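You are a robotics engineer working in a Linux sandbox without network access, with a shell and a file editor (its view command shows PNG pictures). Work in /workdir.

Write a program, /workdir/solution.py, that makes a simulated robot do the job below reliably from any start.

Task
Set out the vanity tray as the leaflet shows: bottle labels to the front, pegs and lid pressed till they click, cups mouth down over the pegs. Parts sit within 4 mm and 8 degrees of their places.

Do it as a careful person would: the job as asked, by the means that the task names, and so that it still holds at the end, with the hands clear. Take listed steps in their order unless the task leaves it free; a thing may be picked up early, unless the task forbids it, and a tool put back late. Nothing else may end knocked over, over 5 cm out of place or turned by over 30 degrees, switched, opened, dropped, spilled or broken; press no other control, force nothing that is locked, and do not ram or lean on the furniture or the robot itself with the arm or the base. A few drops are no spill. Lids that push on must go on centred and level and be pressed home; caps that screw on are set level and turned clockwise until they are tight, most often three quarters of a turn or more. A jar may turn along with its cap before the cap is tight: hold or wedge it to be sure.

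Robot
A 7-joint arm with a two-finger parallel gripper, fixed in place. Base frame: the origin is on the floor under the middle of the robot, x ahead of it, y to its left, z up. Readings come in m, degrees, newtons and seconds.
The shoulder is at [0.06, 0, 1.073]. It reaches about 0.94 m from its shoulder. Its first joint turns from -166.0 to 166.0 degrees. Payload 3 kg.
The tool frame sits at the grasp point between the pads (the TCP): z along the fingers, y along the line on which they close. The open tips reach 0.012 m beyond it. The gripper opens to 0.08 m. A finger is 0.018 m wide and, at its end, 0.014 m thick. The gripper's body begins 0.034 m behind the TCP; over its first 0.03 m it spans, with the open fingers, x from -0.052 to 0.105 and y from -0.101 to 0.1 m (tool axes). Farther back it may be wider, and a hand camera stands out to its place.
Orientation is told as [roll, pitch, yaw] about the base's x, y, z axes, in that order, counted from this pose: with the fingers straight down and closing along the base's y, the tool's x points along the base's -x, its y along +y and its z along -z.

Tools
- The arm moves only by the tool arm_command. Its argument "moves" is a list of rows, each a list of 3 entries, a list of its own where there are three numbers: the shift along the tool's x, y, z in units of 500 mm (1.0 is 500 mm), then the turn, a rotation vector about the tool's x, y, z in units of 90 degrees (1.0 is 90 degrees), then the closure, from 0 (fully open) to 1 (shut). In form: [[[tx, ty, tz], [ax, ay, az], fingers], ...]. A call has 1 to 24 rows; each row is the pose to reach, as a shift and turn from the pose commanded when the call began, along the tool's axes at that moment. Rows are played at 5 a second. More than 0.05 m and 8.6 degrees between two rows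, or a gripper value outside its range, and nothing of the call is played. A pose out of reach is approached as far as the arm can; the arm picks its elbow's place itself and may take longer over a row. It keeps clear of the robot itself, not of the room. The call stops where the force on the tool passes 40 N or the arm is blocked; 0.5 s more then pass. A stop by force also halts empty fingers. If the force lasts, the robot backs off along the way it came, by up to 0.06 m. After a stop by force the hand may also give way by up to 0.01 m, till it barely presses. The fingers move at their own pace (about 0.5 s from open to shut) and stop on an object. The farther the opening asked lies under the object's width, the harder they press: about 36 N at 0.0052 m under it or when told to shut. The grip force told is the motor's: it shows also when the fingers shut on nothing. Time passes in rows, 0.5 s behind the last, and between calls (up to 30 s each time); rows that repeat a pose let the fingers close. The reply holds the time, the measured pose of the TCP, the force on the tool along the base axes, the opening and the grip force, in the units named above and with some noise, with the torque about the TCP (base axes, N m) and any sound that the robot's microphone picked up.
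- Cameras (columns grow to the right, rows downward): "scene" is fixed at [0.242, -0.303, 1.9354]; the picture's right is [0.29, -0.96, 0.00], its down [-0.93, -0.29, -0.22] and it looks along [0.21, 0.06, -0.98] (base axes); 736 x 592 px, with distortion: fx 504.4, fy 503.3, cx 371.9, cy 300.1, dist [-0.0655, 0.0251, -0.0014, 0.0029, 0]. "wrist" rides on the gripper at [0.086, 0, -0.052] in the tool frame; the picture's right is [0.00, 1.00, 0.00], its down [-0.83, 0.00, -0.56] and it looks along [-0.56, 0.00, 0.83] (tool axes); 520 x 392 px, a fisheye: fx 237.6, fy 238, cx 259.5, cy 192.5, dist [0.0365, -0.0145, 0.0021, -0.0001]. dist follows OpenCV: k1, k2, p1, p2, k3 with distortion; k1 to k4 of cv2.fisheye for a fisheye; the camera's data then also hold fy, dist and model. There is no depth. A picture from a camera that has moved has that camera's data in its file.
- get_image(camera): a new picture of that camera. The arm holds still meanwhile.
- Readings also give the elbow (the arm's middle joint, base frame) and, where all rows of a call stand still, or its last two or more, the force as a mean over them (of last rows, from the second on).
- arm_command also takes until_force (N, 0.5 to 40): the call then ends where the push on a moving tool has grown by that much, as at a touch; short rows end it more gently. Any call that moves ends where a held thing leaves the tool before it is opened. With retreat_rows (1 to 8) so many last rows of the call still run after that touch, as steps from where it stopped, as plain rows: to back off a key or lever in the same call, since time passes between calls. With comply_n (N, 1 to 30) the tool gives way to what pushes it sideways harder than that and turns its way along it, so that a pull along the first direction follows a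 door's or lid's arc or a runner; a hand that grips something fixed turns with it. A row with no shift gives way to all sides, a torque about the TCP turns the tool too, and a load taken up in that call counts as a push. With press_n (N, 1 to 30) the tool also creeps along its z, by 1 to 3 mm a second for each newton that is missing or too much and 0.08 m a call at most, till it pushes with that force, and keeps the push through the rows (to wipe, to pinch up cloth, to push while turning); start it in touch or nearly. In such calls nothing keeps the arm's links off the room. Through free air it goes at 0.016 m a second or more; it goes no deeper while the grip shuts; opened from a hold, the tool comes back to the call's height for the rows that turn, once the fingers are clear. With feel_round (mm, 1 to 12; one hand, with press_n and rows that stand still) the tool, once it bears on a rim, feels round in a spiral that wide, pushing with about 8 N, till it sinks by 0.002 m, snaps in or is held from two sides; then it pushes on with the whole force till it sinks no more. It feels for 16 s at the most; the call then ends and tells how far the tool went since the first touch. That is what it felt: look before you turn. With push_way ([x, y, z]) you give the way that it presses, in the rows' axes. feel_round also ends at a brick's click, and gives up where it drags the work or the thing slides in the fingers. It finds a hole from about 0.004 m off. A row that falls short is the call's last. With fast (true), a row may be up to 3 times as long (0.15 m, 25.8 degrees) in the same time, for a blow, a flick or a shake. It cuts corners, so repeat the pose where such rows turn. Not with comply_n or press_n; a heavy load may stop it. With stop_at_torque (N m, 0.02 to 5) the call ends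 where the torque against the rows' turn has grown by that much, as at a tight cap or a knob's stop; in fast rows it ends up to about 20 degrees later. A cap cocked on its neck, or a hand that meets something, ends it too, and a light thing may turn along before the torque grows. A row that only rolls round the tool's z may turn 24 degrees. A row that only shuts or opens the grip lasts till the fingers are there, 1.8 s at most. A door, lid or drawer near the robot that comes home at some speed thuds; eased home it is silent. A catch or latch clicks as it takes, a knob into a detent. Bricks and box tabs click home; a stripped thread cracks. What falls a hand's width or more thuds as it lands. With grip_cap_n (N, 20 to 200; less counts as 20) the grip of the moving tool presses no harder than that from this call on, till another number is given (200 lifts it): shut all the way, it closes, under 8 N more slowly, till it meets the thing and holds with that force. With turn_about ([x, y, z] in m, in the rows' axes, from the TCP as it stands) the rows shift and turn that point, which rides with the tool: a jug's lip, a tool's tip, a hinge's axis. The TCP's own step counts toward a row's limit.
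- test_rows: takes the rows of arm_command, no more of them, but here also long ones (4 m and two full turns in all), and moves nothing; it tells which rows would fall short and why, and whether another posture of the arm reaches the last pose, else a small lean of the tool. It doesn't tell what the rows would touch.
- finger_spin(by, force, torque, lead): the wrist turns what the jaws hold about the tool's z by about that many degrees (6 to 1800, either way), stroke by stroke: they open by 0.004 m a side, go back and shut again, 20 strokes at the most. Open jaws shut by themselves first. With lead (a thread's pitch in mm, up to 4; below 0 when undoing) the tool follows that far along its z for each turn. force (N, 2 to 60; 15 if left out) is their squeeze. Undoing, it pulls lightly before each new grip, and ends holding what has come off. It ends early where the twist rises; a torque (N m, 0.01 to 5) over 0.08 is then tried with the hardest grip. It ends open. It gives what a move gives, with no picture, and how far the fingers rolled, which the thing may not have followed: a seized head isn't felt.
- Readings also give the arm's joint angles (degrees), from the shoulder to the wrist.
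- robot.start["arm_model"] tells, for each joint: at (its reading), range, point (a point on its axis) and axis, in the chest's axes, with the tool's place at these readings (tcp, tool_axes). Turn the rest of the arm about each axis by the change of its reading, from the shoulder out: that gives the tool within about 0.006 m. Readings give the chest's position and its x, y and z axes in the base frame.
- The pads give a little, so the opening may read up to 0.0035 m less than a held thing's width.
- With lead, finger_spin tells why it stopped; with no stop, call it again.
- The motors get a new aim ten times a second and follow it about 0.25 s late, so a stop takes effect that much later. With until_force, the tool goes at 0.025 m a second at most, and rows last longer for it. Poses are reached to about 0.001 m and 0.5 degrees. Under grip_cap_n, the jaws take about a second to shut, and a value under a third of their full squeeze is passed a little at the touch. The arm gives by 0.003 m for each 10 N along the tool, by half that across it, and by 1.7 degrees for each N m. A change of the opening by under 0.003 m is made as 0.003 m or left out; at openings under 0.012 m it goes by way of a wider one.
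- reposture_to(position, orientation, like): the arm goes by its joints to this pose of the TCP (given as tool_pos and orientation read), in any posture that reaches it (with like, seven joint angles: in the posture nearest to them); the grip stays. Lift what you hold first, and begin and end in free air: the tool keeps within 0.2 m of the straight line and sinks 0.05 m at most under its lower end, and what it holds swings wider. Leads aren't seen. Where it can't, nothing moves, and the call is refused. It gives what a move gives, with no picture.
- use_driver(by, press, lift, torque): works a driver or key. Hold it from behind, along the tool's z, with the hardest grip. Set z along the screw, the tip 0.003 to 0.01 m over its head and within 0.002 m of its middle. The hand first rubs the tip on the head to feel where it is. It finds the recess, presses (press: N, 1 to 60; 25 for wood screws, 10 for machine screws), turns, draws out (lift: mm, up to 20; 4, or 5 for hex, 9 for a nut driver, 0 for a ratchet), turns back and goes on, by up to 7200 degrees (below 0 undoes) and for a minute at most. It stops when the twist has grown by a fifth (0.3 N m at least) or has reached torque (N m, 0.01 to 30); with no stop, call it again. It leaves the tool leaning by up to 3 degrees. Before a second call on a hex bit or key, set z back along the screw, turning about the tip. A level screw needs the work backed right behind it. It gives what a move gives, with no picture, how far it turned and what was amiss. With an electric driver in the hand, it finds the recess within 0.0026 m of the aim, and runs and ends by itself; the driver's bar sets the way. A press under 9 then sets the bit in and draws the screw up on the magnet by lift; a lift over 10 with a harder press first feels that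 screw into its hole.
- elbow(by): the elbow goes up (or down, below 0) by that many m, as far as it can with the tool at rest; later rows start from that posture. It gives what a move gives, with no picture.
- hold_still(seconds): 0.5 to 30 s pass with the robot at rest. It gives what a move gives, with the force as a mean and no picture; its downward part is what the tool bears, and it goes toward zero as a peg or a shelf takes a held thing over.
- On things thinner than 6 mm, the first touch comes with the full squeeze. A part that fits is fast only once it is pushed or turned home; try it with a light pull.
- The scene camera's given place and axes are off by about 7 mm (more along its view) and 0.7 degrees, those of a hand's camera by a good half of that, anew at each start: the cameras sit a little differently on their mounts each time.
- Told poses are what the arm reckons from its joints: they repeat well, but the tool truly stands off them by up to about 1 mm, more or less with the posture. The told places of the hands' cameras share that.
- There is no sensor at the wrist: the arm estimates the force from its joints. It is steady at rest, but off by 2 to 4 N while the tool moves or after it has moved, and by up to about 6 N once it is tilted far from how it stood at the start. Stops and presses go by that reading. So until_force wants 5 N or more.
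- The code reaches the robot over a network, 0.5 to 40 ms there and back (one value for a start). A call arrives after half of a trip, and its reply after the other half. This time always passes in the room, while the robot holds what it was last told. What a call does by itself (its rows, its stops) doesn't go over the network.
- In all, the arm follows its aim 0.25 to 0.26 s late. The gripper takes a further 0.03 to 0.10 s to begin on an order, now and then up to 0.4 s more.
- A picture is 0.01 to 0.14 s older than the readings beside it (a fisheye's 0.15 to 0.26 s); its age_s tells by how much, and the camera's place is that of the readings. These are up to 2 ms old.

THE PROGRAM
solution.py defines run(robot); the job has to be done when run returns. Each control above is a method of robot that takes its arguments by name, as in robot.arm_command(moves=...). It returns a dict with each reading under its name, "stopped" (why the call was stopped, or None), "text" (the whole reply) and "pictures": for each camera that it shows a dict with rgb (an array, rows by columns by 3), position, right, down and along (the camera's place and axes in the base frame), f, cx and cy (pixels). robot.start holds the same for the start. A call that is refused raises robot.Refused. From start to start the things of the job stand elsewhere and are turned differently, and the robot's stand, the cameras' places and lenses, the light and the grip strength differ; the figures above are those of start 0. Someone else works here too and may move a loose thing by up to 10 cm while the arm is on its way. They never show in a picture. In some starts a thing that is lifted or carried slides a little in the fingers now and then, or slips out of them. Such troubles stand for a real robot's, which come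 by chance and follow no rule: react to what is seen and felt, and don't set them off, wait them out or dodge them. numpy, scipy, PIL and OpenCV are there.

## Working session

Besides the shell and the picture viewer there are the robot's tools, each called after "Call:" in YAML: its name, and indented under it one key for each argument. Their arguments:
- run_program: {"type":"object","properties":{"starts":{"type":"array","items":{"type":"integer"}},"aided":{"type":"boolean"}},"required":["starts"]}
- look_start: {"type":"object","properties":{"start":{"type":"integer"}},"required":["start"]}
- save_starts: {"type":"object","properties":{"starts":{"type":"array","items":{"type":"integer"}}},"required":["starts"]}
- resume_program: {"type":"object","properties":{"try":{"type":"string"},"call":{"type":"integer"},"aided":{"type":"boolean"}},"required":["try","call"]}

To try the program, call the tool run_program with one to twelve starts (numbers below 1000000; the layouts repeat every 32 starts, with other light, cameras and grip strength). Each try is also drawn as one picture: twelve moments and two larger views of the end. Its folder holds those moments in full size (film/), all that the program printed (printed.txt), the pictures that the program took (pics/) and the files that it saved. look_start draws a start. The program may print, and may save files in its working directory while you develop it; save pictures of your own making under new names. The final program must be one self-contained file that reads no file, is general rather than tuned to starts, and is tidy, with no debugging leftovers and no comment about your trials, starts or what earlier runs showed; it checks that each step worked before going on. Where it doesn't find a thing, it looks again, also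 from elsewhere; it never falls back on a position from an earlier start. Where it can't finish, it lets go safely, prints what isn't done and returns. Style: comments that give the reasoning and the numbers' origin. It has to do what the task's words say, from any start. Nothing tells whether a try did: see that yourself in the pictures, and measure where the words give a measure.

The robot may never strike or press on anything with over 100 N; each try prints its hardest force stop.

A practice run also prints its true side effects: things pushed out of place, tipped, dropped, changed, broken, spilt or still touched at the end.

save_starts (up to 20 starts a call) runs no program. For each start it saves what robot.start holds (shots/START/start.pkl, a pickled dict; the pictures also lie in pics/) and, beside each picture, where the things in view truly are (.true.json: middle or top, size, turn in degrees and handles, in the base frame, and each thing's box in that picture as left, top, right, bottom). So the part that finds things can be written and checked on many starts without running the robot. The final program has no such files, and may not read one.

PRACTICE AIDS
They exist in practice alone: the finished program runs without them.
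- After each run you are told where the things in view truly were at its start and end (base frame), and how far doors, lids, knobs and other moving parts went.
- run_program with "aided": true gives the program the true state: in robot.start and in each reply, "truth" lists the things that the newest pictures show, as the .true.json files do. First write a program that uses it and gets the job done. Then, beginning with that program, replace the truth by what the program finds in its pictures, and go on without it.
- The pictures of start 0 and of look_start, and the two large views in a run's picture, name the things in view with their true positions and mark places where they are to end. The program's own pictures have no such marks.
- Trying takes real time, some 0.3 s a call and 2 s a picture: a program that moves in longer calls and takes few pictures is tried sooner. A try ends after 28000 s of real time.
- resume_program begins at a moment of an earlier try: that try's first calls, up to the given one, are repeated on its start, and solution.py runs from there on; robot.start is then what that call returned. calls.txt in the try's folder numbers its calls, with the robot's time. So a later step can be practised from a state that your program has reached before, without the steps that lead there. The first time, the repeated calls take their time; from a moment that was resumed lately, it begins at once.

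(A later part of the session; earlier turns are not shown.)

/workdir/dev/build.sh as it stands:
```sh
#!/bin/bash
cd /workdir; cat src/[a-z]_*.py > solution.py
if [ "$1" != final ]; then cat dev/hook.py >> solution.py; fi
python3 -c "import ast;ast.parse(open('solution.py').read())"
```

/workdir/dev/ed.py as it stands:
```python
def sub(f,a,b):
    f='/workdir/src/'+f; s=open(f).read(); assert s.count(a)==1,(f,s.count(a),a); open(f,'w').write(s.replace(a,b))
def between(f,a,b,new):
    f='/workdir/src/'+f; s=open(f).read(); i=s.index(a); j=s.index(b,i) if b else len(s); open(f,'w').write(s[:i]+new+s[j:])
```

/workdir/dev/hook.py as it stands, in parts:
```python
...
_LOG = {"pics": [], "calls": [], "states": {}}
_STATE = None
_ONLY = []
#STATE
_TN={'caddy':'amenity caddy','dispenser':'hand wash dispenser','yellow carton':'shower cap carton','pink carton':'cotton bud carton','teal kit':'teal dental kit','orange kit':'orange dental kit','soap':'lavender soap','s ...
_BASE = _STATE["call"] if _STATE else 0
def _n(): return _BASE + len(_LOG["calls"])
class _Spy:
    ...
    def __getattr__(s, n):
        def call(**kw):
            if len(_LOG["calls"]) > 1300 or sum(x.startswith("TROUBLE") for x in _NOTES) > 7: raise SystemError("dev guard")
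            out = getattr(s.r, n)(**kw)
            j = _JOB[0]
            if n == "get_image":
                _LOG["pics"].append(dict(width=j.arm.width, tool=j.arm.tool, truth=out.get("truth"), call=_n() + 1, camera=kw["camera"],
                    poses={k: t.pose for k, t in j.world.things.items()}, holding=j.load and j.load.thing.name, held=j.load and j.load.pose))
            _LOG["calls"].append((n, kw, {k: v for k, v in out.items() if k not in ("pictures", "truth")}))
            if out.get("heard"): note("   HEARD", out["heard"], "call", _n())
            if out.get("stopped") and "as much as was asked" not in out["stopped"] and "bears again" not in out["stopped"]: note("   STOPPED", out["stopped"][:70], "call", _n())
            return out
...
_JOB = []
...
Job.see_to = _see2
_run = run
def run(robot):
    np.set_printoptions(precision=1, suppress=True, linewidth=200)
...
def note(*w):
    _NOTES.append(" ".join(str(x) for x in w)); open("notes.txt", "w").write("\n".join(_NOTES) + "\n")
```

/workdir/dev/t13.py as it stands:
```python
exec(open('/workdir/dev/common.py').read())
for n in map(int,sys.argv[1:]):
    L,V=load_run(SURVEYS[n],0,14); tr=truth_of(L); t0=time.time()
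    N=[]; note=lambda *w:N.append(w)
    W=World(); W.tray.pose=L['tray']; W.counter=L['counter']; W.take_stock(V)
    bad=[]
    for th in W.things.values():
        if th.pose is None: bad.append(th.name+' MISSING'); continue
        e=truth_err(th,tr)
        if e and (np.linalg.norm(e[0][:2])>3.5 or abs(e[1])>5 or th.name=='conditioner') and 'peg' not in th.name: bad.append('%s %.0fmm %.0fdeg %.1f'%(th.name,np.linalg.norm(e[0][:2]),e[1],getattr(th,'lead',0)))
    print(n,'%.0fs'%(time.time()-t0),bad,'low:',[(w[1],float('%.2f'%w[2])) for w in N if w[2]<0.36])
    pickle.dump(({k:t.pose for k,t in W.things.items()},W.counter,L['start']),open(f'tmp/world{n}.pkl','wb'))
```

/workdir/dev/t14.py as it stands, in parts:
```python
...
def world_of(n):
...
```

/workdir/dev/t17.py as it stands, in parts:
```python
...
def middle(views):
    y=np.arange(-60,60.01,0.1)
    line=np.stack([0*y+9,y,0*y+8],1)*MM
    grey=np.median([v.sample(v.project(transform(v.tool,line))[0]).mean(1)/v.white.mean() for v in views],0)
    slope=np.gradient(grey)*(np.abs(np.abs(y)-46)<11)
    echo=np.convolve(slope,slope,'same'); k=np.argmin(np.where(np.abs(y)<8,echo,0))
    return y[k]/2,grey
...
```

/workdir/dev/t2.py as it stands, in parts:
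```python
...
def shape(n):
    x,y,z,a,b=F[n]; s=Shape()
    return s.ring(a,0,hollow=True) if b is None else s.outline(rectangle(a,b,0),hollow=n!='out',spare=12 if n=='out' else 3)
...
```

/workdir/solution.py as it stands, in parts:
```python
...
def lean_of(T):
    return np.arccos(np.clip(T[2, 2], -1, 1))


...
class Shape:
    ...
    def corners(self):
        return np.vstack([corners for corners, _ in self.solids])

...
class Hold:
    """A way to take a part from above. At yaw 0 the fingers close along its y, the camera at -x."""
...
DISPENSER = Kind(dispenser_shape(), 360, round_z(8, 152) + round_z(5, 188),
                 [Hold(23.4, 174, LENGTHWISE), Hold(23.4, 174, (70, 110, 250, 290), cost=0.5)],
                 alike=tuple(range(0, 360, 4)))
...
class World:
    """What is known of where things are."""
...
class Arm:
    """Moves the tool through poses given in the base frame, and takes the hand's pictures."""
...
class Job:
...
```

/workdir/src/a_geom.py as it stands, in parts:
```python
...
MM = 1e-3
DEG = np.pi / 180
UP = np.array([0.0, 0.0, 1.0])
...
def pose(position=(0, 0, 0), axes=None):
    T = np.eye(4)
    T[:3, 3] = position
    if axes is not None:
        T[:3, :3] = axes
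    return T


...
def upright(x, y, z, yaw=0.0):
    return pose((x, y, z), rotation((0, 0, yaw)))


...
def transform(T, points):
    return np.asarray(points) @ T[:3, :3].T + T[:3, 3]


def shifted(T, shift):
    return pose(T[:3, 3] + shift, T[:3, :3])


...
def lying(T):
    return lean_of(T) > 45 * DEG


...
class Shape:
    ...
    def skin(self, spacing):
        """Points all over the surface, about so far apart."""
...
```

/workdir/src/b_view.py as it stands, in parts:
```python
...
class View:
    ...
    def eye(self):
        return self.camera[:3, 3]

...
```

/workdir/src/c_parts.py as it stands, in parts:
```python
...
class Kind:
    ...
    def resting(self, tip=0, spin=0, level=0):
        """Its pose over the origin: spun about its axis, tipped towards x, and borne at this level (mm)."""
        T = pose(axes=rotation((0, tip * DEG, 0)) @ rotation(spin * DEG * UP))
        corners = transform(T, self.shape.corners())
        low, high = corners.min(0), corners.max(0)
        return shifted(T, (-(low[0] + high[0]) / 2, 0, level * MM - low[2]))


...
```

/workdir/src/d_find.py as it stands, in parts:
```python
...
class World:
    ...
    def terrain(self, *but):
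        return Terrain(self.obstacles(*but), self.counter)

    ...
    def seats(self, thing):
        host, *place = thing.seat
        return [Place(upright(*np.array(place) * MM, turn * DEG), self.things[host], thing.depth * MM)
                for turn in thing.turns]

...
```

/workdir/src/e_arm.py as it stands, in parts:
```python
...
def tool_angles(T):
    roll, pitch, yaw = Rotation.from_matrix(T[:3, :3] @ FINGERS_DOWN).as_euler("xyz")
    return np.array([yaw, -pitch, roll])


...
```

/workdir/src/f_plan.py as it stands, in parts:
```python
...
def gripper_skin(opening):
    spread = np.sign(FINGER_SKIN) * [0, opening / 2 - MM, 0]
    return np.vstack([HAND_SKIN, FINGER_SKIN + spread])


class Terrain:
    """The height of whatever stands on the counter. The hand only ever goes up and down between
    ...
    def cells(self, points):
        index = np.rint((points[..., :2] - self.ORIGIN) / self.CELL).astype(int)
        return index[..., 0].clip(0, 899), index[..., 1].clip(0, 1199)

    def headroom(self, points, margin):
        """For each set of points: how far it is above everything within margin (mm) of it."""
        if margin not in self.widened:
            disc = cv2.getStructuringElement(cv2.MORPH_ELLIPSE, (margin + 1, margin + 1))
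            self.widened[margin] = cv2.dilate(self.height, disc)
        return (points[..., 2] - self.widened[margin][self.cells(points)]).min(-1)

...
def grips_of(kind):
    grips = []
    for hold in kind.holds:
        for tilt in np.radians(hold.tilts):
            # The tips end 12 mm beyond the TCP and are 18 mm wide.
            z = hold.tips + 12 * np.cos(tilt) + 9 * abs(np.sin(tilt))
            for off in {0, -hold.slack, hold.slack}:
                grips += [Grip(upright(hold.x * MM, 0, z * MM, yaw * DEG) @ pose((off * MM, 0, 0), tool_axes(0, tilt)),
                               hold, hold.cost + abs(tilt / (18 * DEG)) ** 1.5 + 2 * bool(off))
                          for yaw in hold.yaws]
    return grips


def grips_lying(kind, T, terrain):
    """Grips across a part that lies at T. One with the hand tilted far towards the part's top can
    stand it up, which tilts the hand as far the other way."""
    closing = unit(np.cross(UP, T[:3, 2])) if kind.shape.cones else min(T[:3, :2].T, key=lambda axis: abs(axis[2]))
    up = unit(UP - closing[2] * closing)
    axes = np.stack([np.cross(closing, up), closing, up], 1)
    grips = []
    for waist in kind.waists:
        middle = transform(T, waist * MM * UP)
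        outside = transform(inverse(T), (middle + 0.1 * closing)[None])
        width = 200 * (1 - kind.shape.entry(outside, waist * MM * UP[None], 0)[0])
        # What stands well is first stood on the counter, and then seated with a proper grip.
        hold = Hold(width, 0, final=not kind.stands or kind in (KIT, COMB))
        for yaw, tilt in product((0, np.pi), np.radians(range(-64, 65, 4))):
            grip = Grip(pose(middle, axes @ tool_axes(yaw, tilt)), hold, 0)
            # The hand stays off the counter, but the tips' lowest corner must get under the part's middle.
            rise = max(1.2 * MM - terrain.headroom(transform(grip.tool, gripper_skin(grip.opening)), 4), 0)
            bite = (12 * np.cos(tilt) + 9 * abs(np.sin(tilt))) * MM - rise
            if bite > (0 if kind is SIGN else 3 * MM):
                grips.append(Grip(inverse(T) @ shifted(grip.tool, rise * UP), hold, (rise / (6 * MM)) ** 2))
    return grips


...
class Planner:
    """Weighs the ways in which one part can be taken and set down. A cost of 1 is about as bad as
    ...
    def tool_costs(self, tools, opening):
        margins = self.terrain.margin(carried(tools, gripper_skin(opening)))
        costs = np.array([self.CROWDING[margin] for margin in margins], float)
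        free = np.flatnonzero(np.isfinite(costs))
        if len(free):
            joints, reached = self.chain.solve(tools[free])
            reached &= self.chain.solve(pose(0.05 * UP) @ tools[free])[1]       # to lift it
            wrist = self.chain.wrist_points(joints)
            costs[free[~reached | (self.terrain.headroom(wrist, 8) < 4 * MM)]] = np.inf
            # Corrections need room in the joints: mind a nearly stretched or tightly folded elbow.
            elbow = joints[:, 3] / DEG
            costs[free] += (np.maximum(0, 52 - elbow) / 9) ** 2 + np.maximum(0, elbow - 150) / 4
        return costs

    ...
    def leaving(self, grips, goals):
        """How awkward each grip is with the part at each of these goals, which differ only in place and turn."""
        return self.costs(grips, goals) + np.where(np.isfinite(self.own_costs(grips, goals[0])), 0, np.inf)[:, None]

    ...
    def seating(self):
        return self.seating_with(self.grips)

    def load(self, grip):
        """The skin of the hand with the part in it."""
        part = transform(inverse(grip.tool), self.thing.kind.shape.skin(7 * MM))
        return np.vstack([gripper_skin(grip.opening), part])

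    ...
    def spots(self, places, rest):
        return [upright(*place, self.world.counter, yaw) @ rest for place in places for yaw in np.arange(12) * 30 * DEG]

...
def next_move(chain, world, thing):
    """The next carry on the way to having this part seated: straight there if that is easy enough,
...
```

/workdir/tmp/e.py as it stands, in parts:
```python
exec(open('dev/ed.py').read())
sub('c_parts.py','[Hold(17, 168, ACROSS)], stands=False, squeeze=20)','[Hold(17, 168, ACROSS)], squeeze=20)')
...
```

```bash
cd /workdir && (timeout 550 python3 dev/t13.py 0 1 2 3 4 5 > tmp/o1.txt 2>&1 &) ; cat > dev/t36.py <<'EOF'
import sys; args=sys.argv[1:]; sys.argv=sys.argv[:1]
exec(open('/workdir/dev/t14.py').read())
rng=np.random.default_rng(int(args[0]))
names=args[1:] or ['left peg','left cup','jar','lid','yellow carton','orange kit','comb','teal kit','dispenser','shampoo','body lotion','sign']
for name in names:
  for rep in range(3):
    n=int(rng.integers(12)); W,ch=world_of(n); th=W.things[name]
    for o in W.things.values():
        if o is th: break
        if o.seat: o.pose=W.seats(o)[0].pose; o.seated=True
    a,b=th.pose[:2,3],W.seats(th)[0].pose[:2,3]; ter=W.terrain(th)
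    for _ in range(500):
        p=a+rng.uniform(0,1)*(b-a)+rng.normal(0,0.03,2); lie=th.kind.lies[0]
        T=upright(*p,W.counter,rng.uniform(0,6.28))@th.kind.resting(*lie)
        sk=transform(T,th.kind.shape.skin(7*MM)); h=ter.height[ter.cells(sk)]-W.counter
        if h.max()<0.001: break
        if h.max()<0.022 and np.median(h)>0.009: T=shifted(T,h.max()*UP); break
    th.pose=T; out=[]; t0=time.time()
    for k in range(6):
        m=next_move(ch,W,th)
        if m.grip is None: out.append('NONE'); break
        t=lambda P:round(tool_angles(P@m.grip.tool)[1]/DEG)
        out.append('%s%s %.1f (%d>%d)'%('' if m.thing is th else m.thing.name+' ','seat' if m.place.host else 'lay' if lying(m.place.pose) else 'stand',m.cost,t(m.thing.pose),t(m.place.pose)))
        m.thing.pose=m.place.pose
        if m.place.host: break
    print(name,n,'z%.0f'%(1000*(sk[:,2].min()+T[2,3]*0-W.counter+h.max())),'%.0fs'%(time.time()-t0),'; '.join(out),flush=True)
EOF
timeout 560 python3 dev/t36.py 1; cat tmp/o1.txt
```

```text
left peg 5 z21 1s seat 6.9 (-60>30)
left peg 6 z0 8s right cup stand 0.0 (0>0); lay 10.2 (0>0); seat 2.1 (24>-66)
left peg 1 z20 2s lay 22.9 (-16>-16); lay 16.4 (-8>-8); seat 2.8 (24>-66)
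left cup 0 z-0 11s lay 20.0 (-12>-12); lay 20.0 (-12>-12); lay 20.0 (-12>-12); lay 20.0 (-12>-12); lay 20.0 (-12>-12); lay 20.0 (-12>-12)
left cup 5 z21 4s lay 5.6 (-12>-12); stand 1.3 (24>-73); seat 0.0 (0>0)
left cup 5 z21 1s NONE
jar 4 z0 4s lay 5.1 (8>8); stand 0.3 (16>-74); seat 0.3 (-8>-8)
jar 10 z-0 2s stand 0.6 (-52>38); seat 0.3 (8>8)
jar 11 z0 1s NONE
lid 11 z21 1s NONE
lid 11 z0 6s lay 21.0 (-32>-32); lay 20.0 (-44>-44); lay 20.0 (-44>-44); lay 20.0 (-44>-44); lay 20.0 (-44>-44); lay 20.0 (-44>-44)
lid 9 z0 9s shampoo stand 0.0 (0>0); lay 20.0 (-44>-44); lay 20.0 (-44>-44); lay 20.0 (-44>-44); lay 20.0 (-44>-44); lay 20.0 (-44>-44)
yellow carton 8 z-0 5s dispenser stand 0.0 (0>0); lay 6.8 (12>12); stand 2.1 (0>-90); seat 1.0 (0>0)
yellow carton 2 z21 1s stand 1.7 (4>-86); seat 0.0 (0>0)
yellow carton 1 z21 2s lay 8.2 (-4>-4); stand 0.8 (0>-90); seat 0.0 (0>0)
orange kit 9 z21 1s seat 1.0 (-52>38)
orange kit 6 z0 0s seat 5.4 (-48>42)
orange kit 4 z0 1s stand 4.9 (0>-90); seat 0.0 (0>0)
comb 11 z0 1s stand 10.5 (-4>86); seat 4.0 (-24>-24)
comb 2 z21 4s lay 10.5 (0>0); stand 9.3 (0>-90); seat 4.0 (24>24)
comb 9 z20 4s lay 10.5 (0>0); stand 9.3 (0>-90); seat 4.0 (-24>-24)
teal kit 3 z21 4s dispenser stand 0.0 (0>0); stand 4.9 (0>-90); seat 0.0 (0>0)
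teal kit 1 z21 1s stand 4.3 (-12>78); seat 0.0 (0>0)
teal kit 4 z0 1s seat 2.5 (-48>42)
dispenser 0 z-0 1s stand 1.0 (0>-90); seat 0.3 (0>0)
dispenser 6 z0 14s lay 20.0 (-4>-4); lay 20.0 (-4>-4); lay 20.0 (-4>-4); lay 20.0 (-4>-4); lay 20.0 (-4>-4); lay 20.0 (-4>-4)
dispenser 10 z-0 12s lay 20.0 (-4>-4); lay 20.0 (-4>-4); lay 20.0 (-4>-4); lay 20.0 (-4>-4); lay 20.0 (-4>-4); lay 20.0 (-4>-4)
shampoo 7 z0 1s NONE
shampoo 5 z21 1s stand 3.7 (-52>38); seat 0.5 (0>0)
shampoo 4 z0 1s stand 0.8 (12>-78); seat 0.5 (0>0)
body lotion 7 z0 1s stand 2.8 (0>-90); seat 2.5 (0>0)
body lotion 9 z-0 1s stand 5.2 (8>-82); seat 2.5 (0>0)
body lotion 5 z-0 2s lay 4.0 (-12>-12); stand 2.5 (0>-90); seat 2.5 (0>0)
sign 6 z0 0s NONE
sign 11 z0 4s lay 29.4 (-12>-12); lay 27.8 (0>0); lay 27.8 (0>0); lay 27.8 (0>0); lay 27.8 (0>0); lay 27.8 (0>0)
sign 6 z0 3s lay 29.5 (-20>-20); lay 27.8 (0>0); lay 27.8 (0>0); lay 27.8 (0>0); lay 27.8 (0>0); lay 27.8 (0>0)
Traceback (most recent call last):
  File "/workdir/dev/t13.py", line 11, in <module>
    print(n,'%.0fs'%(time.time()-t0),bad,'low:',[(w[1],float('%.2f'%w[2])) for w in N if w[2]<0.36])
                                                                                         ~^^^
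IndexError: tuple index out of range/workdir/src/f_plan.py:70: UserWarning: Gimbal lock detected. Setting third angle to zero since it is not possible to uniquely determine all angles.
  a, b = (np.array([*chain.polar(T[:3, 3]), T[2, 3], *tool_angles(T)]) for T in (start, goal))
/workdir/dev/t36.py:23: UserWarning: Gimbal lock detected. Setting third angle to zero since it is not possible to uniquely determine all angles.
  out.append('%s%s %.1f (%d>%d)'%('' if m.thing is th else m.thing.name+' ','seat' if m.place.host else 'lay' if lying(m.place.pose) else 'stand',m.cost,t(m.thing.pose),t(m.place.pose)))
```

```bash
cd /workdir && python3 - <<'EOF'
exec(open('dev/ed.py').read())
sub('f_plan.py','''        costs = np.array([self.CROWDING[margin] for margin in margins], float)
''','''        tilts = np.degrees(np.arccos(-tools[:, 2, 2].clip(-1, 1)))      # of the hand as it is, lying parts too
        costs = np.array([self.CROWDING[margin] for margin in margins]) + np.where(tilts < 76, (tilts / 55) ** 6, np.inf)
''')
sub('f_plan.py','hold, (rise / (6 * MM)) ** 2))','hold, (rise / (6 * MM)) ** 2 + abs(tilt)))')
s=open('dev/t13.py').read().replace("if w[2]<0.36","if w[0]=='found'"); open('dev/t13.py','w').write(s)
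EOF
(timeout 550 python3 dev/t13.py 0 1 2 3 4 5 > tmp/o1.txt 2>&1 &) 
cat > dev/t37.py <<'EOF'
import sys; args=sys.argv[1:]; sys.argv=sys.argv[:1]
exec(open('/workdir/dev/t14.py').read())
W,ch=world_of(6)
for name in ['left peg','left cup','jar','lid','yellow carton','comb','dispenser','shampoo','sign']:
    th=W.things[name]; keep={k:t.pose for k,t in W.things.items()}
    for t in W.things.values():
        if t.name not in('tray','leaflet',name) : t.pose=None if t.name not in ('caddy','jar') else W.seats(t)[0].pose
    out=[]
    for yaw in range(0,360,60):
        th.pose=W.tray.pose@upright(0,-0.22,0,yaw*DEG)@th.kind.resting(*th.kind.lies[0])
        p=Planner(ch,W,th); ok=np.isfinite(p.taking); sp=p.spots([th.pose[:2,3]],np.eye(4))
        tot=p.taking+np.minimum(p.leaving(p.grips,sp).min(1) if th.kind.stands else np.inf,p.seating.min(1)); i=tot.argmin()
        a=[round(tool_angles(th.pose@g.tool)[1]/DEG) for g,o in zip(p.grips,ok) if o]
        out.append('%d/%d [%d,%d] best %.1f (%d)'%(ok.sum(),len(ok),min(a,default=0),max(a,default=0),tot[i],round(tool_angles(th.pose@p.grips[i].tool)[1]/DEG)))
    print(name,out)
    for k,T in keep.items(): W.things[k].pose=T
EOF
python3 dev/t37.py 2>&1 | grep -v -i gimbal
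```

```text
left peg ['108/120 [-52,24] best 5.2 (24)', '86/118 [-52,24] best inf (-52)', '100/117 [-52,24] best inf (-52)', '108/120 [-52,24] best inf (-52)', '84/120 [-52,24] best inf (-52)', '102/120 [-52,24] best 5.2 (24)']
left cup ['9/104 [-16,36] best 4.9 (36)', '8/101 [-16,24] best 6.8 (24)', '3/101 [-16,-12] best inf (-64)', '3/104 [-16,-12] best inf (-64)', '5/104 [-16,16] best inf (-64)', '7/104 [-16,36] best 4.9 (36)']
jar ['51/100 [-64,32] best 1.7 (-52)', '46/98 [-64,32] best 1.7 (-52)', '36/98 [-64,32] best 1.7 (-52)', '44/100 [-64,32] best 2.4 (-52)', '32/100 [-16,32] best 9.8 (16)', '45/100 [-64,32] best 1.7 (-52)']
lid ['39/44 [-56,28] best inf (-56)', '32/44 [-56,28] best inf (-56)', '37/44 [-56,28] best inf (-56)', '39/44 [-56,28] best inf (-56)', '30/44 [-56,28] best inf (-56)', '37/44 [-56,28] best inf (-56)']
yellow carton ['134/160 [-52,24] best 3.2 (-44)', '111/156 [-52,24] best 3.2 (-44)', '122/156 [-52,24] best 3.2 (-44)', '133/160 [-52,24] best 3.4 (-48)', '102/160 [-52,24] best 8.7 (20)', '125/160 [-52,24] best 3.2 (-44)']
comb ['121/152 [-48,24] best 3.9 (-44)', '94/144 [-48,24] best 3.9 (-44)', '105/144 [-48,24] best 4.0 (-40)', '117/152 [-48,24] best 4.2 (-36)', '86/149 [-48,24] best 9.8 (16)', '111/149 [-48,24] best 3.9 (-44)']
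dispenser ['29/156 [-64,12] best inf (-64)', '11/156 [-8,12] best inf (-64)', '30/156 [-64,36] best inf (-64)', '38/156 [-64,36] best inf (-64)', '25/150 [-52,24] best inf (-64)', '20/150 [-52,12] best inf (-64)']
shampoo ['58/88 [-56,28] best 2.3 (-52)', '39/85 [-56,20] best 5.6 (-56)', '46/85 [-56,28] best 5.6 (-56)', '60/88 [-56,28] best 2.1 (-40)', '44/85 [-56,20] best inf (-56)', '45/85 [-56,28] best 2.3 (-52)']
sign ['101/114 [-48,24] best inf (-48)', '79/109 [-48,24] best inf (-48)', '93/110 [-48,24] best inf (-48)', '101/114 [-48,24] best inf (-48)', '78/111 [-48,24] best inf (-48)', '94/111 [-48,24] best inf (-48)']
```

```bash
cd /workdir && cat tmp/o1.txt; python3 - <<'EOF'
exec(open('dev/ed.py').read())
sub('f_plan.py','''    grips = []
    for waist in kind.waists:''','''    itself, grips = Terrain([(kind.shape, T)], 0), []
    for waist in kind.waists:''')
sub('f_plan.py','''            # The hand stays off the counter, but the tips' lowest corner must get under the part's middle.
            rise = max(1.2 * MM - terrain.headroom(transform(grip.tool, gripper_skin(grip.opening)), 4), 0)
''','''            # The hand stays off everything, but the tips' lowest corner must get under the part's middle.
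            skin = transform(grip.tool, gripper_skin(grip.opening))
            rise = max(1.2 * MM - min(terrain.headroom(skin, 4), itself.headroom(skin, 2)), 0)
''')
EOF
python3 dev/t37.py 2>&1 | grep -v -i gimbal
```

```text
left peg ['108/120 [-52,24] best 5.2 (24)', '86/118 [-52,24] best inf (-52)', '100/117 [-52,24] best inf (-52)', '108/120 [-52,24] best inf (-52)', '84/120 [-52,24] best inf (-52)', '102/120 [-52,24] best 5.2 (24)']
left cup ['51/51 [-64,36] best 3.0 (-56)', '47/47 [-64,32] best 4.0 (-52)', '31/47 [-64,8] best 5.1 (-52)', '38/51 [-64,8] best 4.9 (-48)', '25/50 [-20,20] best inf (-64)', '47/50 [-64,36] best 4.2 (-60)']
jar ['76/88 [-64,32] best 1.7 (-52)', '67/84 [-64,32] best 1.7 (-52)', '67/83 [-64,32] best 1.7 (-52)', '76/88 [-64,32] best 2.4 (-52)', '55/87 [-52,32] best 9.8 (16)', '71/87 [-64,32] best 1.7 (-52)']
lid ['39/44 [-56,28] best inf (-56)', '32/44 [-56,28] best inf (-56)', '37/44 [-56,28] best inf (-56)', '39/44 [-56,28] best inf (-56)', '30/44 [-56,28] best inf (-56)', '37/44 [-56,28] best inf (-56)']
yellow carton ['135/151 [-52,24] best 3.2 (-44)', '111/146 [-52,24] best 3.2 (-44)', '124/147 [-52,24] best 3.2 (-44)', '135/151 [-52,24] best 3.4 (-48)', '103/151 [-52,24] best 8.7 (20)', '125/150 [-52,24] best 3.2 (-44)']
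comb ['126/139 [-48,24] best 3.9 (-44)', '98/131 [-48,24] best 3.9 (-44)', '112/131 [-48,24] best 4.0 (-40)', '123/139 [-48,24] best 4.2 (-36)', '91/136 [-48,24] best 9.8 (16)', '116/136 [-48,24] best 3.9 (-44)']
dispenser ['70/78 [-64,24] best inf (-40)', '46/77 [-40,20] best 6.3 (16)', '65/77 [-64,36] best inf (-40)', '72/78 [-64,36] best inf (-40)', '59/71 [-52,24] best inf (-40)', '59/71 [-52,20] best 6.3 (20)']
shampoo ['67/76 [-56,28] best 2.3 (-52)', '50/70 [-56,28] best 5.6 (-56)', '58/70 [-56,28] best 3.5 (-52)', '66/75 [-56,28] best 2.1 (-40)', '47/67 [-56,20] best inf (-56)', '57/67 [-56,28] best 2.4 (-52)']
sign ['101/113 [-48,24] best inf (-48)', '79/108 [-48,24] best inf (-48)', '93/109 [-48,24] best inf (-48)', '101/113 [-48,24] best inf (-48)', '78/110 [-48,24] best inf (-48)', '94/110 [-48,24] best inf (-48)']
```

```bash
cd /workdir && cat tmp/o1.txt; python3 - <<'EOF'
exec(open('dev/ed.py').read())
sub('f_plan.py','hold = Hold(width, 0, final=','hold = Hold(width, 0, spare=8 if kind is DISPENSER else 6, final=')
s=open('dev/hook.py').read()
s=s.replace('_ONLY = []\n','_ONLY = []\n_DROP = []\n_DROPPING = []\n')
s=s.replace('''            if len(_LOG["calls"]) > 1300 or sum(x.startswith("TROUBLE") for x in _NOTES) > 7: raise SystemError("dev guard")
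            out = getattr(s.r, n)(**kw)
''','''            if len(_LOG["calls"]) > 1300 + 900 * bool(_DROPS) or sum(x.startswith("TROUBLE") for x in _NOTES) > 7 + 2 * _DROPS: raise SystemError("dev guard")
            dropping = n == "arm_command" and _DROPPING and _DROPPING.pop()
            if dropping:
                rows = kw["moves"]; k = min(int(np.random.default_rng(_n()).integers(4, 17)), len(rows) - 5)
                wide = max(1 - (_JOB[0].arm.width + 0.012) / 0.08, 0)
                kw = dict(moves=rows[:k] + [[r[0], r[1], wide] for r in (rows[k], rows[k + 1], rows[k + 2], rows[k + 2])] + [rows[k + 2]] * 4)
            out = getattr(s.r, n)(**kw)
            if dropping: out["stopped"] = "DROPPED in row %d: the held thing left the tool" % k; note("   at", out["tool_pos"])
''')
s=s.replace('''_run = run
''','''_DROPS = len(_DROP)
_follow, _travel = Arm.follow, Job.travel
def _travel2(self, goal):
    if self.load and self.load.thing.name in _DROP:
        _DROP.remove(self.load.thing.name); _DROPPING.append(True)
    _travel(self, goal)
Job.travel = _travel2
_relocate = World.relocate
def _relocate2(self, thing, views):
    found = _relocate(self, thing, views)
    mid = transform(thing.pose, thing.kind.shape.corners().mean(0) * [0, 0, 0] + thing.kind.shape.corners()[:, 2].max() / 2 * UP)
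    for t in _LOG["pics"][-1]["truth"] or []:
        if t["name"] == _TN.get(thing.name) and "centre" in t: note("   TRUTH", thing.name, t["centre"], "tilt", t["tilt"], "yaw", t["yaw"], t["foot_top_z"], "err", 1000 * (mid - t["centre"]) if found else None, "lean", round(lean_of(thing.pose) / DEG))
    return found
World.relocate = _relocate2
_run = run
''')
open('dev/hook.py','w').write(s)
open('dev/drop.py','w').write('''import sys
s=open('/workdir/solution.py').read()
open('/workdir/solution.py','w').write(s.replace('_DROP = []','_DROP = %r'%sys.argv[1:]))
''')
EOF
dev/build.sh; python3 dev/drop.py "left peg" "right cup" jar lid "yellow carton" "orange kit" dispenser soap shampoo "shower gel" sign
```

```text
(no output)
```

Call:
run_program:
  starts: [16,17]
  aided: true

```text
start 16: the program ran to its end; ended at 1920 s after 1093 calls; force stops 0; side effects: none; picture: runs/025_start16/film.png
truly, at the start (base frame, m): hand wash dispenser middle [0.601, 0.615, 0.835], turned -15.0 degrees; amenity caddy middle [0.32, 0.458, 0.771], turned 137.0 degrees; shower cap carton middle [0.321, 0.728, 0.79], turned 86.0 degrees; cotton bud carton middle [0.179, 0.416, 0.79], turned 33.0 degrees; teal dental kit middle [0.36, 0.658, 0.84], turned 45.0 degrees; comb carton middle [0.332, 0.629, 0.82], turned 45.0 degrees; orange dental kit middle [0.308, 0.605, 0.84], turned 45.0 degrees; welcome sign middle [0.194, 0.489, 0.785], turned 45.0 degrees; rinse cup middle [0.741, 0.065, 0.782], turned -56.0 degrees; rinse cup middle [0.866, 0.188, 0.782], turned -51.0 degrees; shampoo miniature middle [0.524, 0.222, 0.781], turned 162.0 degrees; conditioner miniature middle [0.565, 0.157, 0.781], turned 42.0 degrees; shower gel miniature middle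 [0.496, 0.161, 0.781], turned 0.0 degrees; body lotion miniature middle [0.649, 0.462, 0.781], turned 64.0 degrees; china soap dish middle [0.249, 0.366, 0.751], turned -36.0 degrees; lavender soap middle [0.384, 0.316, 0.75], turned 14.0 degrees
truly, at the end (base frame, m): hand wash dispenser middle [0.63, 0.566, 0.771], turned -50.0 degrees; amenity caddy middle [0.579, 0.404, 0.781], turned -45.0 degrees; shower cap carton middle [0.554, 0.41, 0.805], turned 135.0 degrees; cotton bud carton middle [0.585, 0.378, 0.805], turned -45.0 degrees; teal dental kit middle [0.566, 0.435, 0.85], turned -45.0 degrees; comb carton middle [0.589, 0.413, 0.83], turned -45.0 degrees; orange dental kit middle [0.61, 0.391, 0.85], turned -45.0 degrees; welcome sign middle [0.293, 0.445, 0.741], turned 32.0 degrees; rinse cup middle [0.755, 0.228, 0.792], turned -60.0 degrees; rinse cup middle [0.866, 0.188, 0.782], turned -51.0 degrees; shampoo miniature middle [0.508, 0.346, 0.791], turned -46.0 degrees; conditioner miniature middle [0.541, 0.314, 0.791], turned -45.0 degrees; shower gel miniature middle [0.573, 0.282, 0.791], turned -45.0 degrees; body lotion miniature middle [0.605, 0.25, 0.791], turned -44.0 degrees; china soap dish middle [0.453, 0.403, 0.761], turned 135.0 degrees; lavender soap middle [0.454, 0.405, 0.774], turned -44.0 degrees
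left peg: the left peg slipped out of the fingers.
The left peg is nowhere to be seen.
jar: the jar slipped out of the fingers.
lid: the lid slipped out of the fingers.
yellow carton: there is no way to get there.
yellow carton: the yellow carton slipped out of the fingers.
orange kit: the orange kit slipped out of the fingers.
orange kit: the orange kit slipped out of the fingers.
dispenser: the dispenser slipped out of the fingers.
The dispenser is nowhere to be seen.
soap: the soap slipped out of the fingers.
shampoo: the shampoo slipped out of the fingers.
shampoo: the shower gel slipped out of the fingers.
sign: the sign slipped out of the fingers.
There is no way to take the sign and set it in.
There is no way to take the left peg and set it in.
The dispenser is nowhere to be seen.
There is no way to take the sign and set it in.
Not done: ['left peg', 'left cup', 'dispenser', 'sign']

start 17: the program ran to its end; ended at 1499 s after 832 calls; force stops 0; side effects: none; picture: runs/025_start17/film.png
truly, at the start (base frame, m): hand wash dispenser middle [0.571, -0.01, 0.835], turned -89.0 degrees; amenity caddy middle [0.429, 0.019, 0.771], turned 13.0 degrees; shower cap carton middle [0.513, 0.237, 0.79], turned -178.0 degrees; cotton bud carton middle [0.664, -0.035, 0.79], turned 17.0 degrees; teal dental kit middle [0.574, 0.11, 0.84], turned -1.0 degrees; comb carton middle [0.534, 0.111, 0.82], turned -1.0 degrees; orange dental kit middle [0.5, 0.111, 0.84], turned -1.0 degrees; welcome sign middle [0.337, 0.111, 0.785], turned -1.0 degrees; rinse cup middle [0.426, -0.636, 0.782], turned -92.0 degrees; rinse cup middle [0.527, -0.584, 0.782], turned -94.0 degrees; shampoo miniature middle [0.265, -0.055, 0.781], turned 139.0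 degrees; conditioner miniature middle [0.376, -0.075, 0.781], turned -84.0 degrees; shower gel miniature middle [0.333, -0.271, 0.781], turned 176.0 degrees; body lotion miniature middle [0.343, -0.341, 0.781], turned 129.0 degrees; china soap dish middle [0.309, 0.019, 0.751], turned 166.0 degrees; lavender soap middle [0.339, -0.168, 0.75], turned 15.0 degrees
truly, at the end (base frame, m): hand wash dispenser middle [0.571, -0.01, 0.835], turned -89.0 degrees; amenity caddy middle [0.545, -0.224, 0.781], turned -90.0 degrees; shower cap carton middle [0.532, -0.201, 0.805], turned -90.0 degrees; cotton bud carton middle [0.532, -0.246, 0.805], turned 90.0 degrees; teal dental kit middle [0.558, -0.193, 0.85], turned -90.0 degrees; comb carton middle [0.558, -0.225, 0.83], turned -90.0 degrees; orange dental kit middle [0.564, -0.048, 0.835], turned -11.0 degrees; welcome sign middle [0.488, -0.145, 0.78], turned -128.0 degrees; rinse cup middle [0.544, -0.474, 0.792], turned -91.0 degrees; rinse cup middle [0.527, -0.584, 0.782], turned -94.0 degrees; shampoo miniature middle [0.455, -0.215, 0.791], turned -89.0 degrees; conditioner miniature middle [0.455, -0.26, 0.791], turned -90.0 degrees; shower gel miniature middle [0.454, -0.305, 0.791], turned -91.0 degrees; body lotion miniature middle [0.455, -0.35, 0.791], turned -90.0 degrees; china soap dish middle [0.456, -0.135, 0.761], turned 90.0 degrees; lavender soap middle [0.456, -0.133, 0.774], turned -89.0 degrees
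left peg: the left peg slipped out of the fingers.
The left peg is nowhere to be seen.
right cup: the right cup slipped out of the fingers.
jar: the jar slipped out of the fingers.
lid: the lid slipped out of the fingers.
yellow carton: the yellow carton slipped out of the fingers.
yellow carton: there is no way to get there.
yellow carton: there is no way to get there.
yellow carton: there is no way to get there.
orange kit: the orange kit slipped out of the fingers.
The orange kit is nowhere to be seen.
dispenser: the hand met something on its way down.
There is no way to take the dispenser and set it in.
soap: the soap slipped out of the fingers.
soap: the shower gel slipped out of the fingers.
shampoo: the shampoo slipped out of the fingers.
sign: the sign slipped out of the fingers.
There is no way to take the sign and set it in.
The left peg is nowhere to be seen.
There is no way to take the orange kit and set it in.
There is no way to take the dispenser and set it in.
There is no way to take the sign and set it in.
Not done: ['left peg', 'left cup', 'orange kit', 'dispenser', 'sign']
```

```bash
cd /workdir && cat tmp/o1.txt; cat > dev/dropnotes.sh <<'EOF'
#!/bin/bash
grep -E "seat cost|ASIDE|TROUBLE|TRUTH|search|relocate|DROPPED|   at |marks|HEARD|found|refit" /workdir/runs/$1/notes.txt | cut -c1-170
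EOF
chmod +x dev/dropnotes.sh; dev/dropnotes.sh 025_start16
```

```text
0 22s ['conditioner 2mm -170deg 0.0', 'body lotion 2mm -9deg 0.0'] low: []
1 23s ['conditioner 2mm 122deg 0.0', 'body lotion 1mm -9deg 0.0'] low: []
2 24s ['conditioner 1mm 178deg 0.0', 'body lotion 1mm -5deg 0.0'] low: []
3 25s ['conditioner 1mm -31deg 0.0', 'shower gel 0mm 12deg 0.0'] low: []
4 21s ['conditioner 1mm 75deg 0.0', 'shower gel 1mm 7deg 0.0'] low: []
5 20s ['conditioner 1mm -107deg 0.0'] low: []
   search rack 0.00 1 0.60
   search peg block 0.00 1 0.58
   search jar 0.00 1 0.52
   search lid 0.00 1 0.66
   search caddy 0.00 1 0.64
   search yellow carton 0.00 1 0.52
   search pink carton 0.00 1 0.79
   search dispenser 0.00 1 0.59
   search soap 0.00 1 0.82
   search shampoo 0.00 1 0.72
   search shower gel 0.00 1 0.77
   search body lotion 0.00 1 0.76
   search left cup 0.00 1 0.74
   search right cup 0.00 1 0.70
   search dish 0.00 1 0.72
   search conditioner 0.00 1 0.80
left peg seat cost 0.0 w 16 [ 0. -0.] call 32
   at [0.6989, 0.2842, 0.8439]
   STOPPED DROPPED in row 11: the held thing left the tool call 41
TROUBLE the left peg slipped out of the fingers 41
   relocate left peg there 0.00
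   search left peg 0.00 0 0.00
   search left peg 0.04 1 0.00
   search left peg 0.08 2 0.16
   search left peg 0.12 12 0.22
   search free 0.27
   relocate left peg 0.15 [ 78.5 -68.   20.2] 55
   relocate left peg there 0.00
   search left peg 0.00 0 0.00
   search left peg 0.04 1 0.00
   search left peg 0.08 2 0.18
   search left peg 0.12 12 0.24
   search free 0.23
   relocate left peg 0.12 [ 95.  -70.7   6.5] 79
   relocate left peg there 0.00
   search left peg 0.00 0 0.00
   search left peg 0.04 1 0.00
   search left peg 0.08 2 0.15
   search left peg 0.12 12 0.19
   search free 0.18
   relocate left peg 0.07 [ 94.8 -70.4   6.6] 79
found left peg 0.01
   search left peg 0.00 0 0.00
   search left peg 0.04 1 0.00
found left peg 0.0
TROUBLE lost left peg
right peg seat cost 0.3 w 16 [135.  -8.] call 76
  refit 0.55 turned 0.78 [ 3.4 -0.3  0.4] 4
   HEARD snap call 109
right cup seat cost 0.0 w 59 [ 0. -0.] call 112
   at [0.7455, 0.0968, 0.8489]
   STOPPED DROPPED in row 6: the held thing left the tool call 125
right cup seat cost 0.0 w 59 [ 0. -0.] call 144
right cup seat cost 0.0 w 59 [ 0. -0.] call 148
  refit 0.32 turned 0.43 [ 3.4 -0.3 -0.2] 3
right cup seat cost 0.0 w 59 [ 0. -0.] call 176
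right cup seat cost 0.0 w 59 [ 0. -0.] call 180
jar seat cost 0.0 w 48 [15. -0.] call 202
   at [0.6544, 0.2536, 0.8759]
   STOPPED DROPPED in row 6: the held thing left the tool call 212
TROUBLE the jar slipped out of the fingers 212
   relocate jar there 0.03
   search jar 0.00 1 0.23
   search jar 0.04 1 0.17
   search jar 0.08 4 0.49
   search jar 0.12 12 0.18
   search free 0.54
   relocate jar 0.42 [ -6.3 -81.9  19.6] 4
jar seat cost 0.0 w 48 [ 0. -0.] call 219
lid seat cost 0.0 w 16 [ 0. -0.] call 240
   at [0.6501, 0.3329, 0.8721]
   HEARD thud call 250
   STOPPED DROPPED in row 13: the held thing left the tool call 250
TROUBLE the lid slipped out of the fingers 250
   relocate lid there 0.00
   search lid 0.00 1 0.55
   search lid 0.04 1 0.46
   search lid 0.08 4 0.56
   search lid 0.12 4 0.57
   search free 0.65
   relocate lid 0.55 [120.8  12.1  -0. ] 0
lid seat cost 0.7 w 16 [-105.   -0.] call 258
   HEARD snap call 275
caddy seat cost 0.3 w 58 [ 0. -0.] call 278
yellow carton seat cost 2.2 w 16 [0. 8.] call 299
TROUBLE there is no way to get there 299
yellow carton seat cost 2.3 w 16 [ 0. -0.] call 301
   at [0.369, 0.6973, 1.0493]
   HEARD thud call 312
   STOPPED DROPPED in row 8: the held thing left the tool call 312
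TROUBLE the yellow carton slipped out of the fingers 312
   relocate yellow carton there 0.00
   search yellow carton 0.00 1 0.69
   relocate yellow carton 0.69 [-15.3  20.3  -1.5] 0
   TRUTH yellow carton [0.344, 0.709, 0.79] tilt 0 yaw 62.0 [0.74, 0.84] err [-0.5 -0.  -2.1] lean 0
yellow carton ASIDE cost 6.5 w 16 [ 0. -0.] call 320
yellow carton seat cost 0.0 w 16 [ 0. -0.] call 340
pink carton seat cost 0.6 w 16 [ 0. -0.] call 362
orange kit seat cost 0.0 w 17 [ 0. -0.] call 383
   at [0.3942, 0.57, 1.0581]
   HEARD thud call 392
   STOPPED DROPPED in row 6: the held thing left the tool call 392
TROUBLE the orange kit slipped out of the fingers 392
   relocate orange kit there 0.00
   search orange kit 0.00 1 0.17
   search orange kit 0.04 2 0.69
   relocate orange kit 0.65 [  73.7 -142.5    8.5] 89
   marks [0. 0.]
   TRUTH orange kit [0.412, 0.505, 0.762] tilt 82 yaw 35.0 [0.74, 0.784] err [  0.4  -0.2 -13.2] lean 89
orange kit ASIDE cost 8.4 w 26.0 [-90.  57.] call 400
   marks [0. 0.]
TROUBLE the orange kit slipped out of the fingers 410
   relocate orange kit there 0.00
   search orange kit 0.00 1 0.15
   search orange kit 0.04 2 0.54
   search orange kit 0.08 6 0.48
   search orange kit 0.12 36 0.62
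   search free 0.67
   relocate orange kit 0.55 [-104.8  152.2    8.8] 80
   marks [0.3 0.1]
   TRUTH orange kit [0.416, 0.5, 0.763] tilt 82 yaw 36.0 [0.74, 0.785] err [-0.2  1.1  1.3] lean 80
orange kit ASIDE cost 7.1 w 26.0 [-90.  64.] call 418
   marks [1.4 0.6]
  refit 0.93 turned 0.94 [0.6 0.2 0.3] 0
orange kit seat cost 0.0 w 17 [180.  -0.] call 440
comb seat cost 5.1 w 13 [ 0. 24.] call 462
teal kit seat cost 0.0 w 17 [ 0. -0.] call 481
dispenser seat cost 1.1 w 23.4 [90. 16.] call 501
   at [0.5081, 0.473, 1.0231]
   STOPPED DROPPED in row 6: the held thing left the tool call 511
TROUBLE the dispenser slipped out of the fingers 511
   relocate dispenser there 0.03
   search dispenser 0.00 1 0.13
   search dispenser 0.04 1 0.20
   search dispenser 0.08 4 0.12
   search dispenser 0.12 36 0.25
   search free 0.21
   relocate dispenser 0.16 [130.5 -99.8  28.8] 90
   TRUTH dispenser [0.63, 0.566, 0.771] tilt 90 yaw -50.0 [0.728, 0.814] err None lean 0
   relocate dispenser there 0.03
   search dispenser 0.00 1 0.08
   search dispenser 0.04 1 0.12
   search dispenser 0.08 4 0.08
   search dispenser 0.12 36 0.17
   search free 0.17
   relocate dispenser 0.08 [-133.  -212.5   -0.1] 0
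   TRUTH dispenser [0.63, 0.566, 0.771] tilt 90 yaw -50.0 [0.728, 0.814] err None lean 0
   relocate dispenser there 0.05
   search dispenser 0.00 1 0.07
   search dispenser 0.04 1 0.12
   search dispenser 0.08 4 0.13
   search dispenser 0.12 36 0.12
   search free 0.12
   relocate dispenser 0.08 [105.6 115.3  28.8] 91
   TRUTH dispenser [0.63, 0.566, 0.771] tilt 90 yaw -50.0 [0.728, 0.814] err None lean 0
   search dispenser 0.00 1 0.12
   search dispenser 0.04 1 0.16
found dispenser 0.12
TROUBLE lost dispenser
dish seat cost 1.8 w 9 [-90.  16.] call 545
soap seat cost 2.1 w 54 [90. 16.] call 567
   at [0.4523, 0.403, 0.8639]
   HEARD thud call 576
   STOPPED DROPPED in row 10: the held thing left the tool call 576
TROUBLE the soap slipped out of the fingers 576
   relocate soap there 0.00
   search soap 0.00 1 0.01
   search soap 0.04 0 0.00
   search soap 0.08 2 0.71
   relocate soap 0.66 [ 0.7  1.2 24.9] 0
   TRUTH soap [0.454, 0.405, 0.774] tilt 0 yaw -44.0 [0.764, 0.784] err [-0.5 -0.4  0. ] lean 0
shampoo seat cost 1.8 w 20 [105.  -8.] call 584
   at [0.5238, 0.2458, 0.8658]
   STOPPED DROPPED in row 4: the held thing left the tool call 592
TROUBLE the shampoo slipped out of the fingers 592
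   relocate shampoo there 0.00
   search shampoo 0.00 1 0.25
   search shampoo 0.04 1 0.79
   relocate shampoo 0.75 [-11.1 -48.9  14. ] 90
   TRUTH shampoo [0.554, 0.186, 0.754] tilt 90 yaw -104.0 [0.737, 0.771] err [-0.6  0.7 -0.5] lean 90
shower gel ASIDE cost 0.0 w 20 [90. -0.] call 600
   at [0.2952, 0.411, 0.8594]
   STOPPED DROPPED in row 8: the held thing left the tool call 609
TROUBLE the shower gel slipped out of the fingers 609
   relocate shower gel there 0.00
   search shower gel 0.00 1 0.62
   relocate shower gel 0.62 [103.1 -85.   -0. ] 0
   TRUTH shower gel [0.398, 0.326, 0.781] tilt 0 yaw 2.0 [0.74, 0.823] err [ 0.4 -0.   0.1] lean 0
shampoo ASIDE cost 21.7 w 28.000670472528522 [ -0. -46.] call 616
  refit 0.90 turned 0.89 [-0.   0.2 -0.1] 0
shampoo ASIDE cost 20.0 w 20.80006239098806 [-0. 90.] call 636
  refit 0.64 turned 0.65 [ 0.  -0.1  0.4] 0
shampoo ASIDE cost 20.0 w 20.80007105017332 [-180.   90.] call 661
  refit 0.59 turned 0.59 [-0.   0.1 -0.1] 0
shampoo ASIDE cost 20.0 w 20.80008809538274 [ 0. 89.] call 681
  refit 0.61 turned 0.61 [-0.1 -0.2  0.2] 0
shampoo ASIDE cost 20.0 w 20.79993748765576 [-0. 88.] call 700
  refit 0.62 turned 0.62 [ 0.  -0.  -0.1] 0
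shampoo ASIDE cost 20.0 w 20.8000760146013 [-0. 89.] call 719
  refit 0.62 turned 0.64 [-0.2 -0.   0.3] 0
shampoo ASIDE cost 20.0 w 20.80005095583055 [ 0. 89.] call 738
  refit 0.67 turned 0.67 [-0.1 -0.1  0.2] 0
shampoo ASIDE cost 20.0 w 20.8000453632065 [ 0. 89.] call 757
  refit 0.65 turned 0.66 [ 0. -0. -0.] 0
shampoo ASIDE cost 20.0 w 20.8000004646159 [-0. 89.] call 776
  refit 0.66 turned 0.64 [-0.1 -0.1  0.3] 0
shampoo ASIDE cost 20.0 w 20.800006183101782 [-0. 89.] call 795
  refit 0.60 turned 0.62 [-0.1 -0.  -0. ] 1
shampoo ASIDE cost 20.0 w 20.800068042471654 [-0. 89.] call 814
  refit 0.66 turned 0.67 [-0.3 -0.1  0.5] 0
shampoo ASIDE cost 20.0 w 20.800081044206962 [-0. 89.] call 833
  refit 0.63 turned 0.60 [-0.1 -0.1  0.3] 0
shampoo ASIDE cost 20.0 w 20.799947201107514 [-0. 89.] call 852
  refit 0.65 turned 0.66 [-0.1 -0.2  0.4] 0
shampoo ASIDE cost 20.0 w 20.800087900845842 [-0. 89.] call 871
  refit 0.65 turned 0.65 [-0.  -0.   0.1] 0
conditioner seat cost 0.0 w 20 [90. -0.] call 890
conditioner seat cost 0.0 w 20 [90. -0.] call 894
shower gel seat cost 2.5 w 20 [90. -0.] call 913
shower gel seat cost 2.5 w 20 [90. -0.] call 917
body lotion seat cost 7.0 w 20 [120.  16.] call 936
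sign seat cost 0.0 w 3 [ 0. -0.] call 955
   at [0.3626, 0.456, 0.8747]
   STOPPED DROPPED in row 5: the held thing left the tool call 964
TROUBLE the sign slipped out of the fingers 964
   relocate sign there 0.08
   search sign 0.00 0 0.00
   search sign 0.04 1 0.70
   relocate sign 0.66 [-89.8  22.3   1.4] 89
   marks [0.4 0.1]
   TRUTH sign [0.293, 0.445, 0.741] tilt 90 yaw 32.0 [0.74, 0.743] err [ 0.3 -0.4  0.1] lean 89
TROUBLE no way sign
left peg seat cost 0.9 w 16 [-165.   -8.] call 976
   relocate left peg there 0.00
   search left peg 0.00 0 0.00
   search left peg 0.04 1 0.00
   search left peg 0.08 2 0.59
   search left peg 0.12 12 0.54
   search free 0.59
   relocate left peg 0.51 [-28.6  20.   17.8] 90
TROUBLE no way left peg
dispenser seat cost 0.6 w 23.4 [90. -0.] call 987
   relocate dispenser there 0.04
   search dispenser 0.00 1 0.13
   search dispenser 0.04 1 0.15
   search dispenser 0.08 4 0.19
   search dispenser 0.12 36 0.20
   search free 0.18
   relocate dispenser 0.13 [72.  -6.5 -0. ] 0
   TRUTH dispenser [0.63, 0.566, 0.771] tilt 90 yaw -50.0 [0.728, 0.814] err None lean 0
   relocate dispenser there 0.03
   search dispenser 0.00 1 0.07
   search dispenser 0.04 1 0.18
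   search dispenser 0.08 4 0.15
   search dispenser 0.12 36 0.23
   search free 0.14
   relocate dispenser 0.14 [ 23.5 -26.6  28.8] 91
   TRUTH dispenser [0.63, 0.566, 0.771] tilt 90 yaw -50.0 [0.728, 0.814] err None lean 0
   relocate dispenser there 0.05
   search dispenser 0.00 1 0.07
   search dispenser 0.04 1 0.16
   search dispenser 0.08 4 0.17
   search dispenser 0.12 36 0.23
   search free 0.16
   relocate dispenser 0.12 [ 23.2 -26.7  28.8] 91
   TRUTH dispenser [0.63, 0.566, 0.771] tilt 90 yaw -50.0 [0.728, 0.814] err None lean 0
   search dispenser 0.00 1 0.10
   search dispenser 0.04 1 0.15
found dispenser 0.11
TROUBLE lost dispenser
shampoo ASIDE cost 10.9 w 20.799846393146424 [-0. 88.] call 1026
  refit 0.63 turned 0.65 [-0.2 -0.1 -2.3] 2
shampoo ASIDE cost 5.7 w 20.80008720012454 [180. -65.] call 1046
  refit 0.96 turned 1.00 [ 0.4  0.  -0. ] 0
shampoo seat cost 2.5 w 20 [90. -0.] call 1068
TROUBLE no way sign
```

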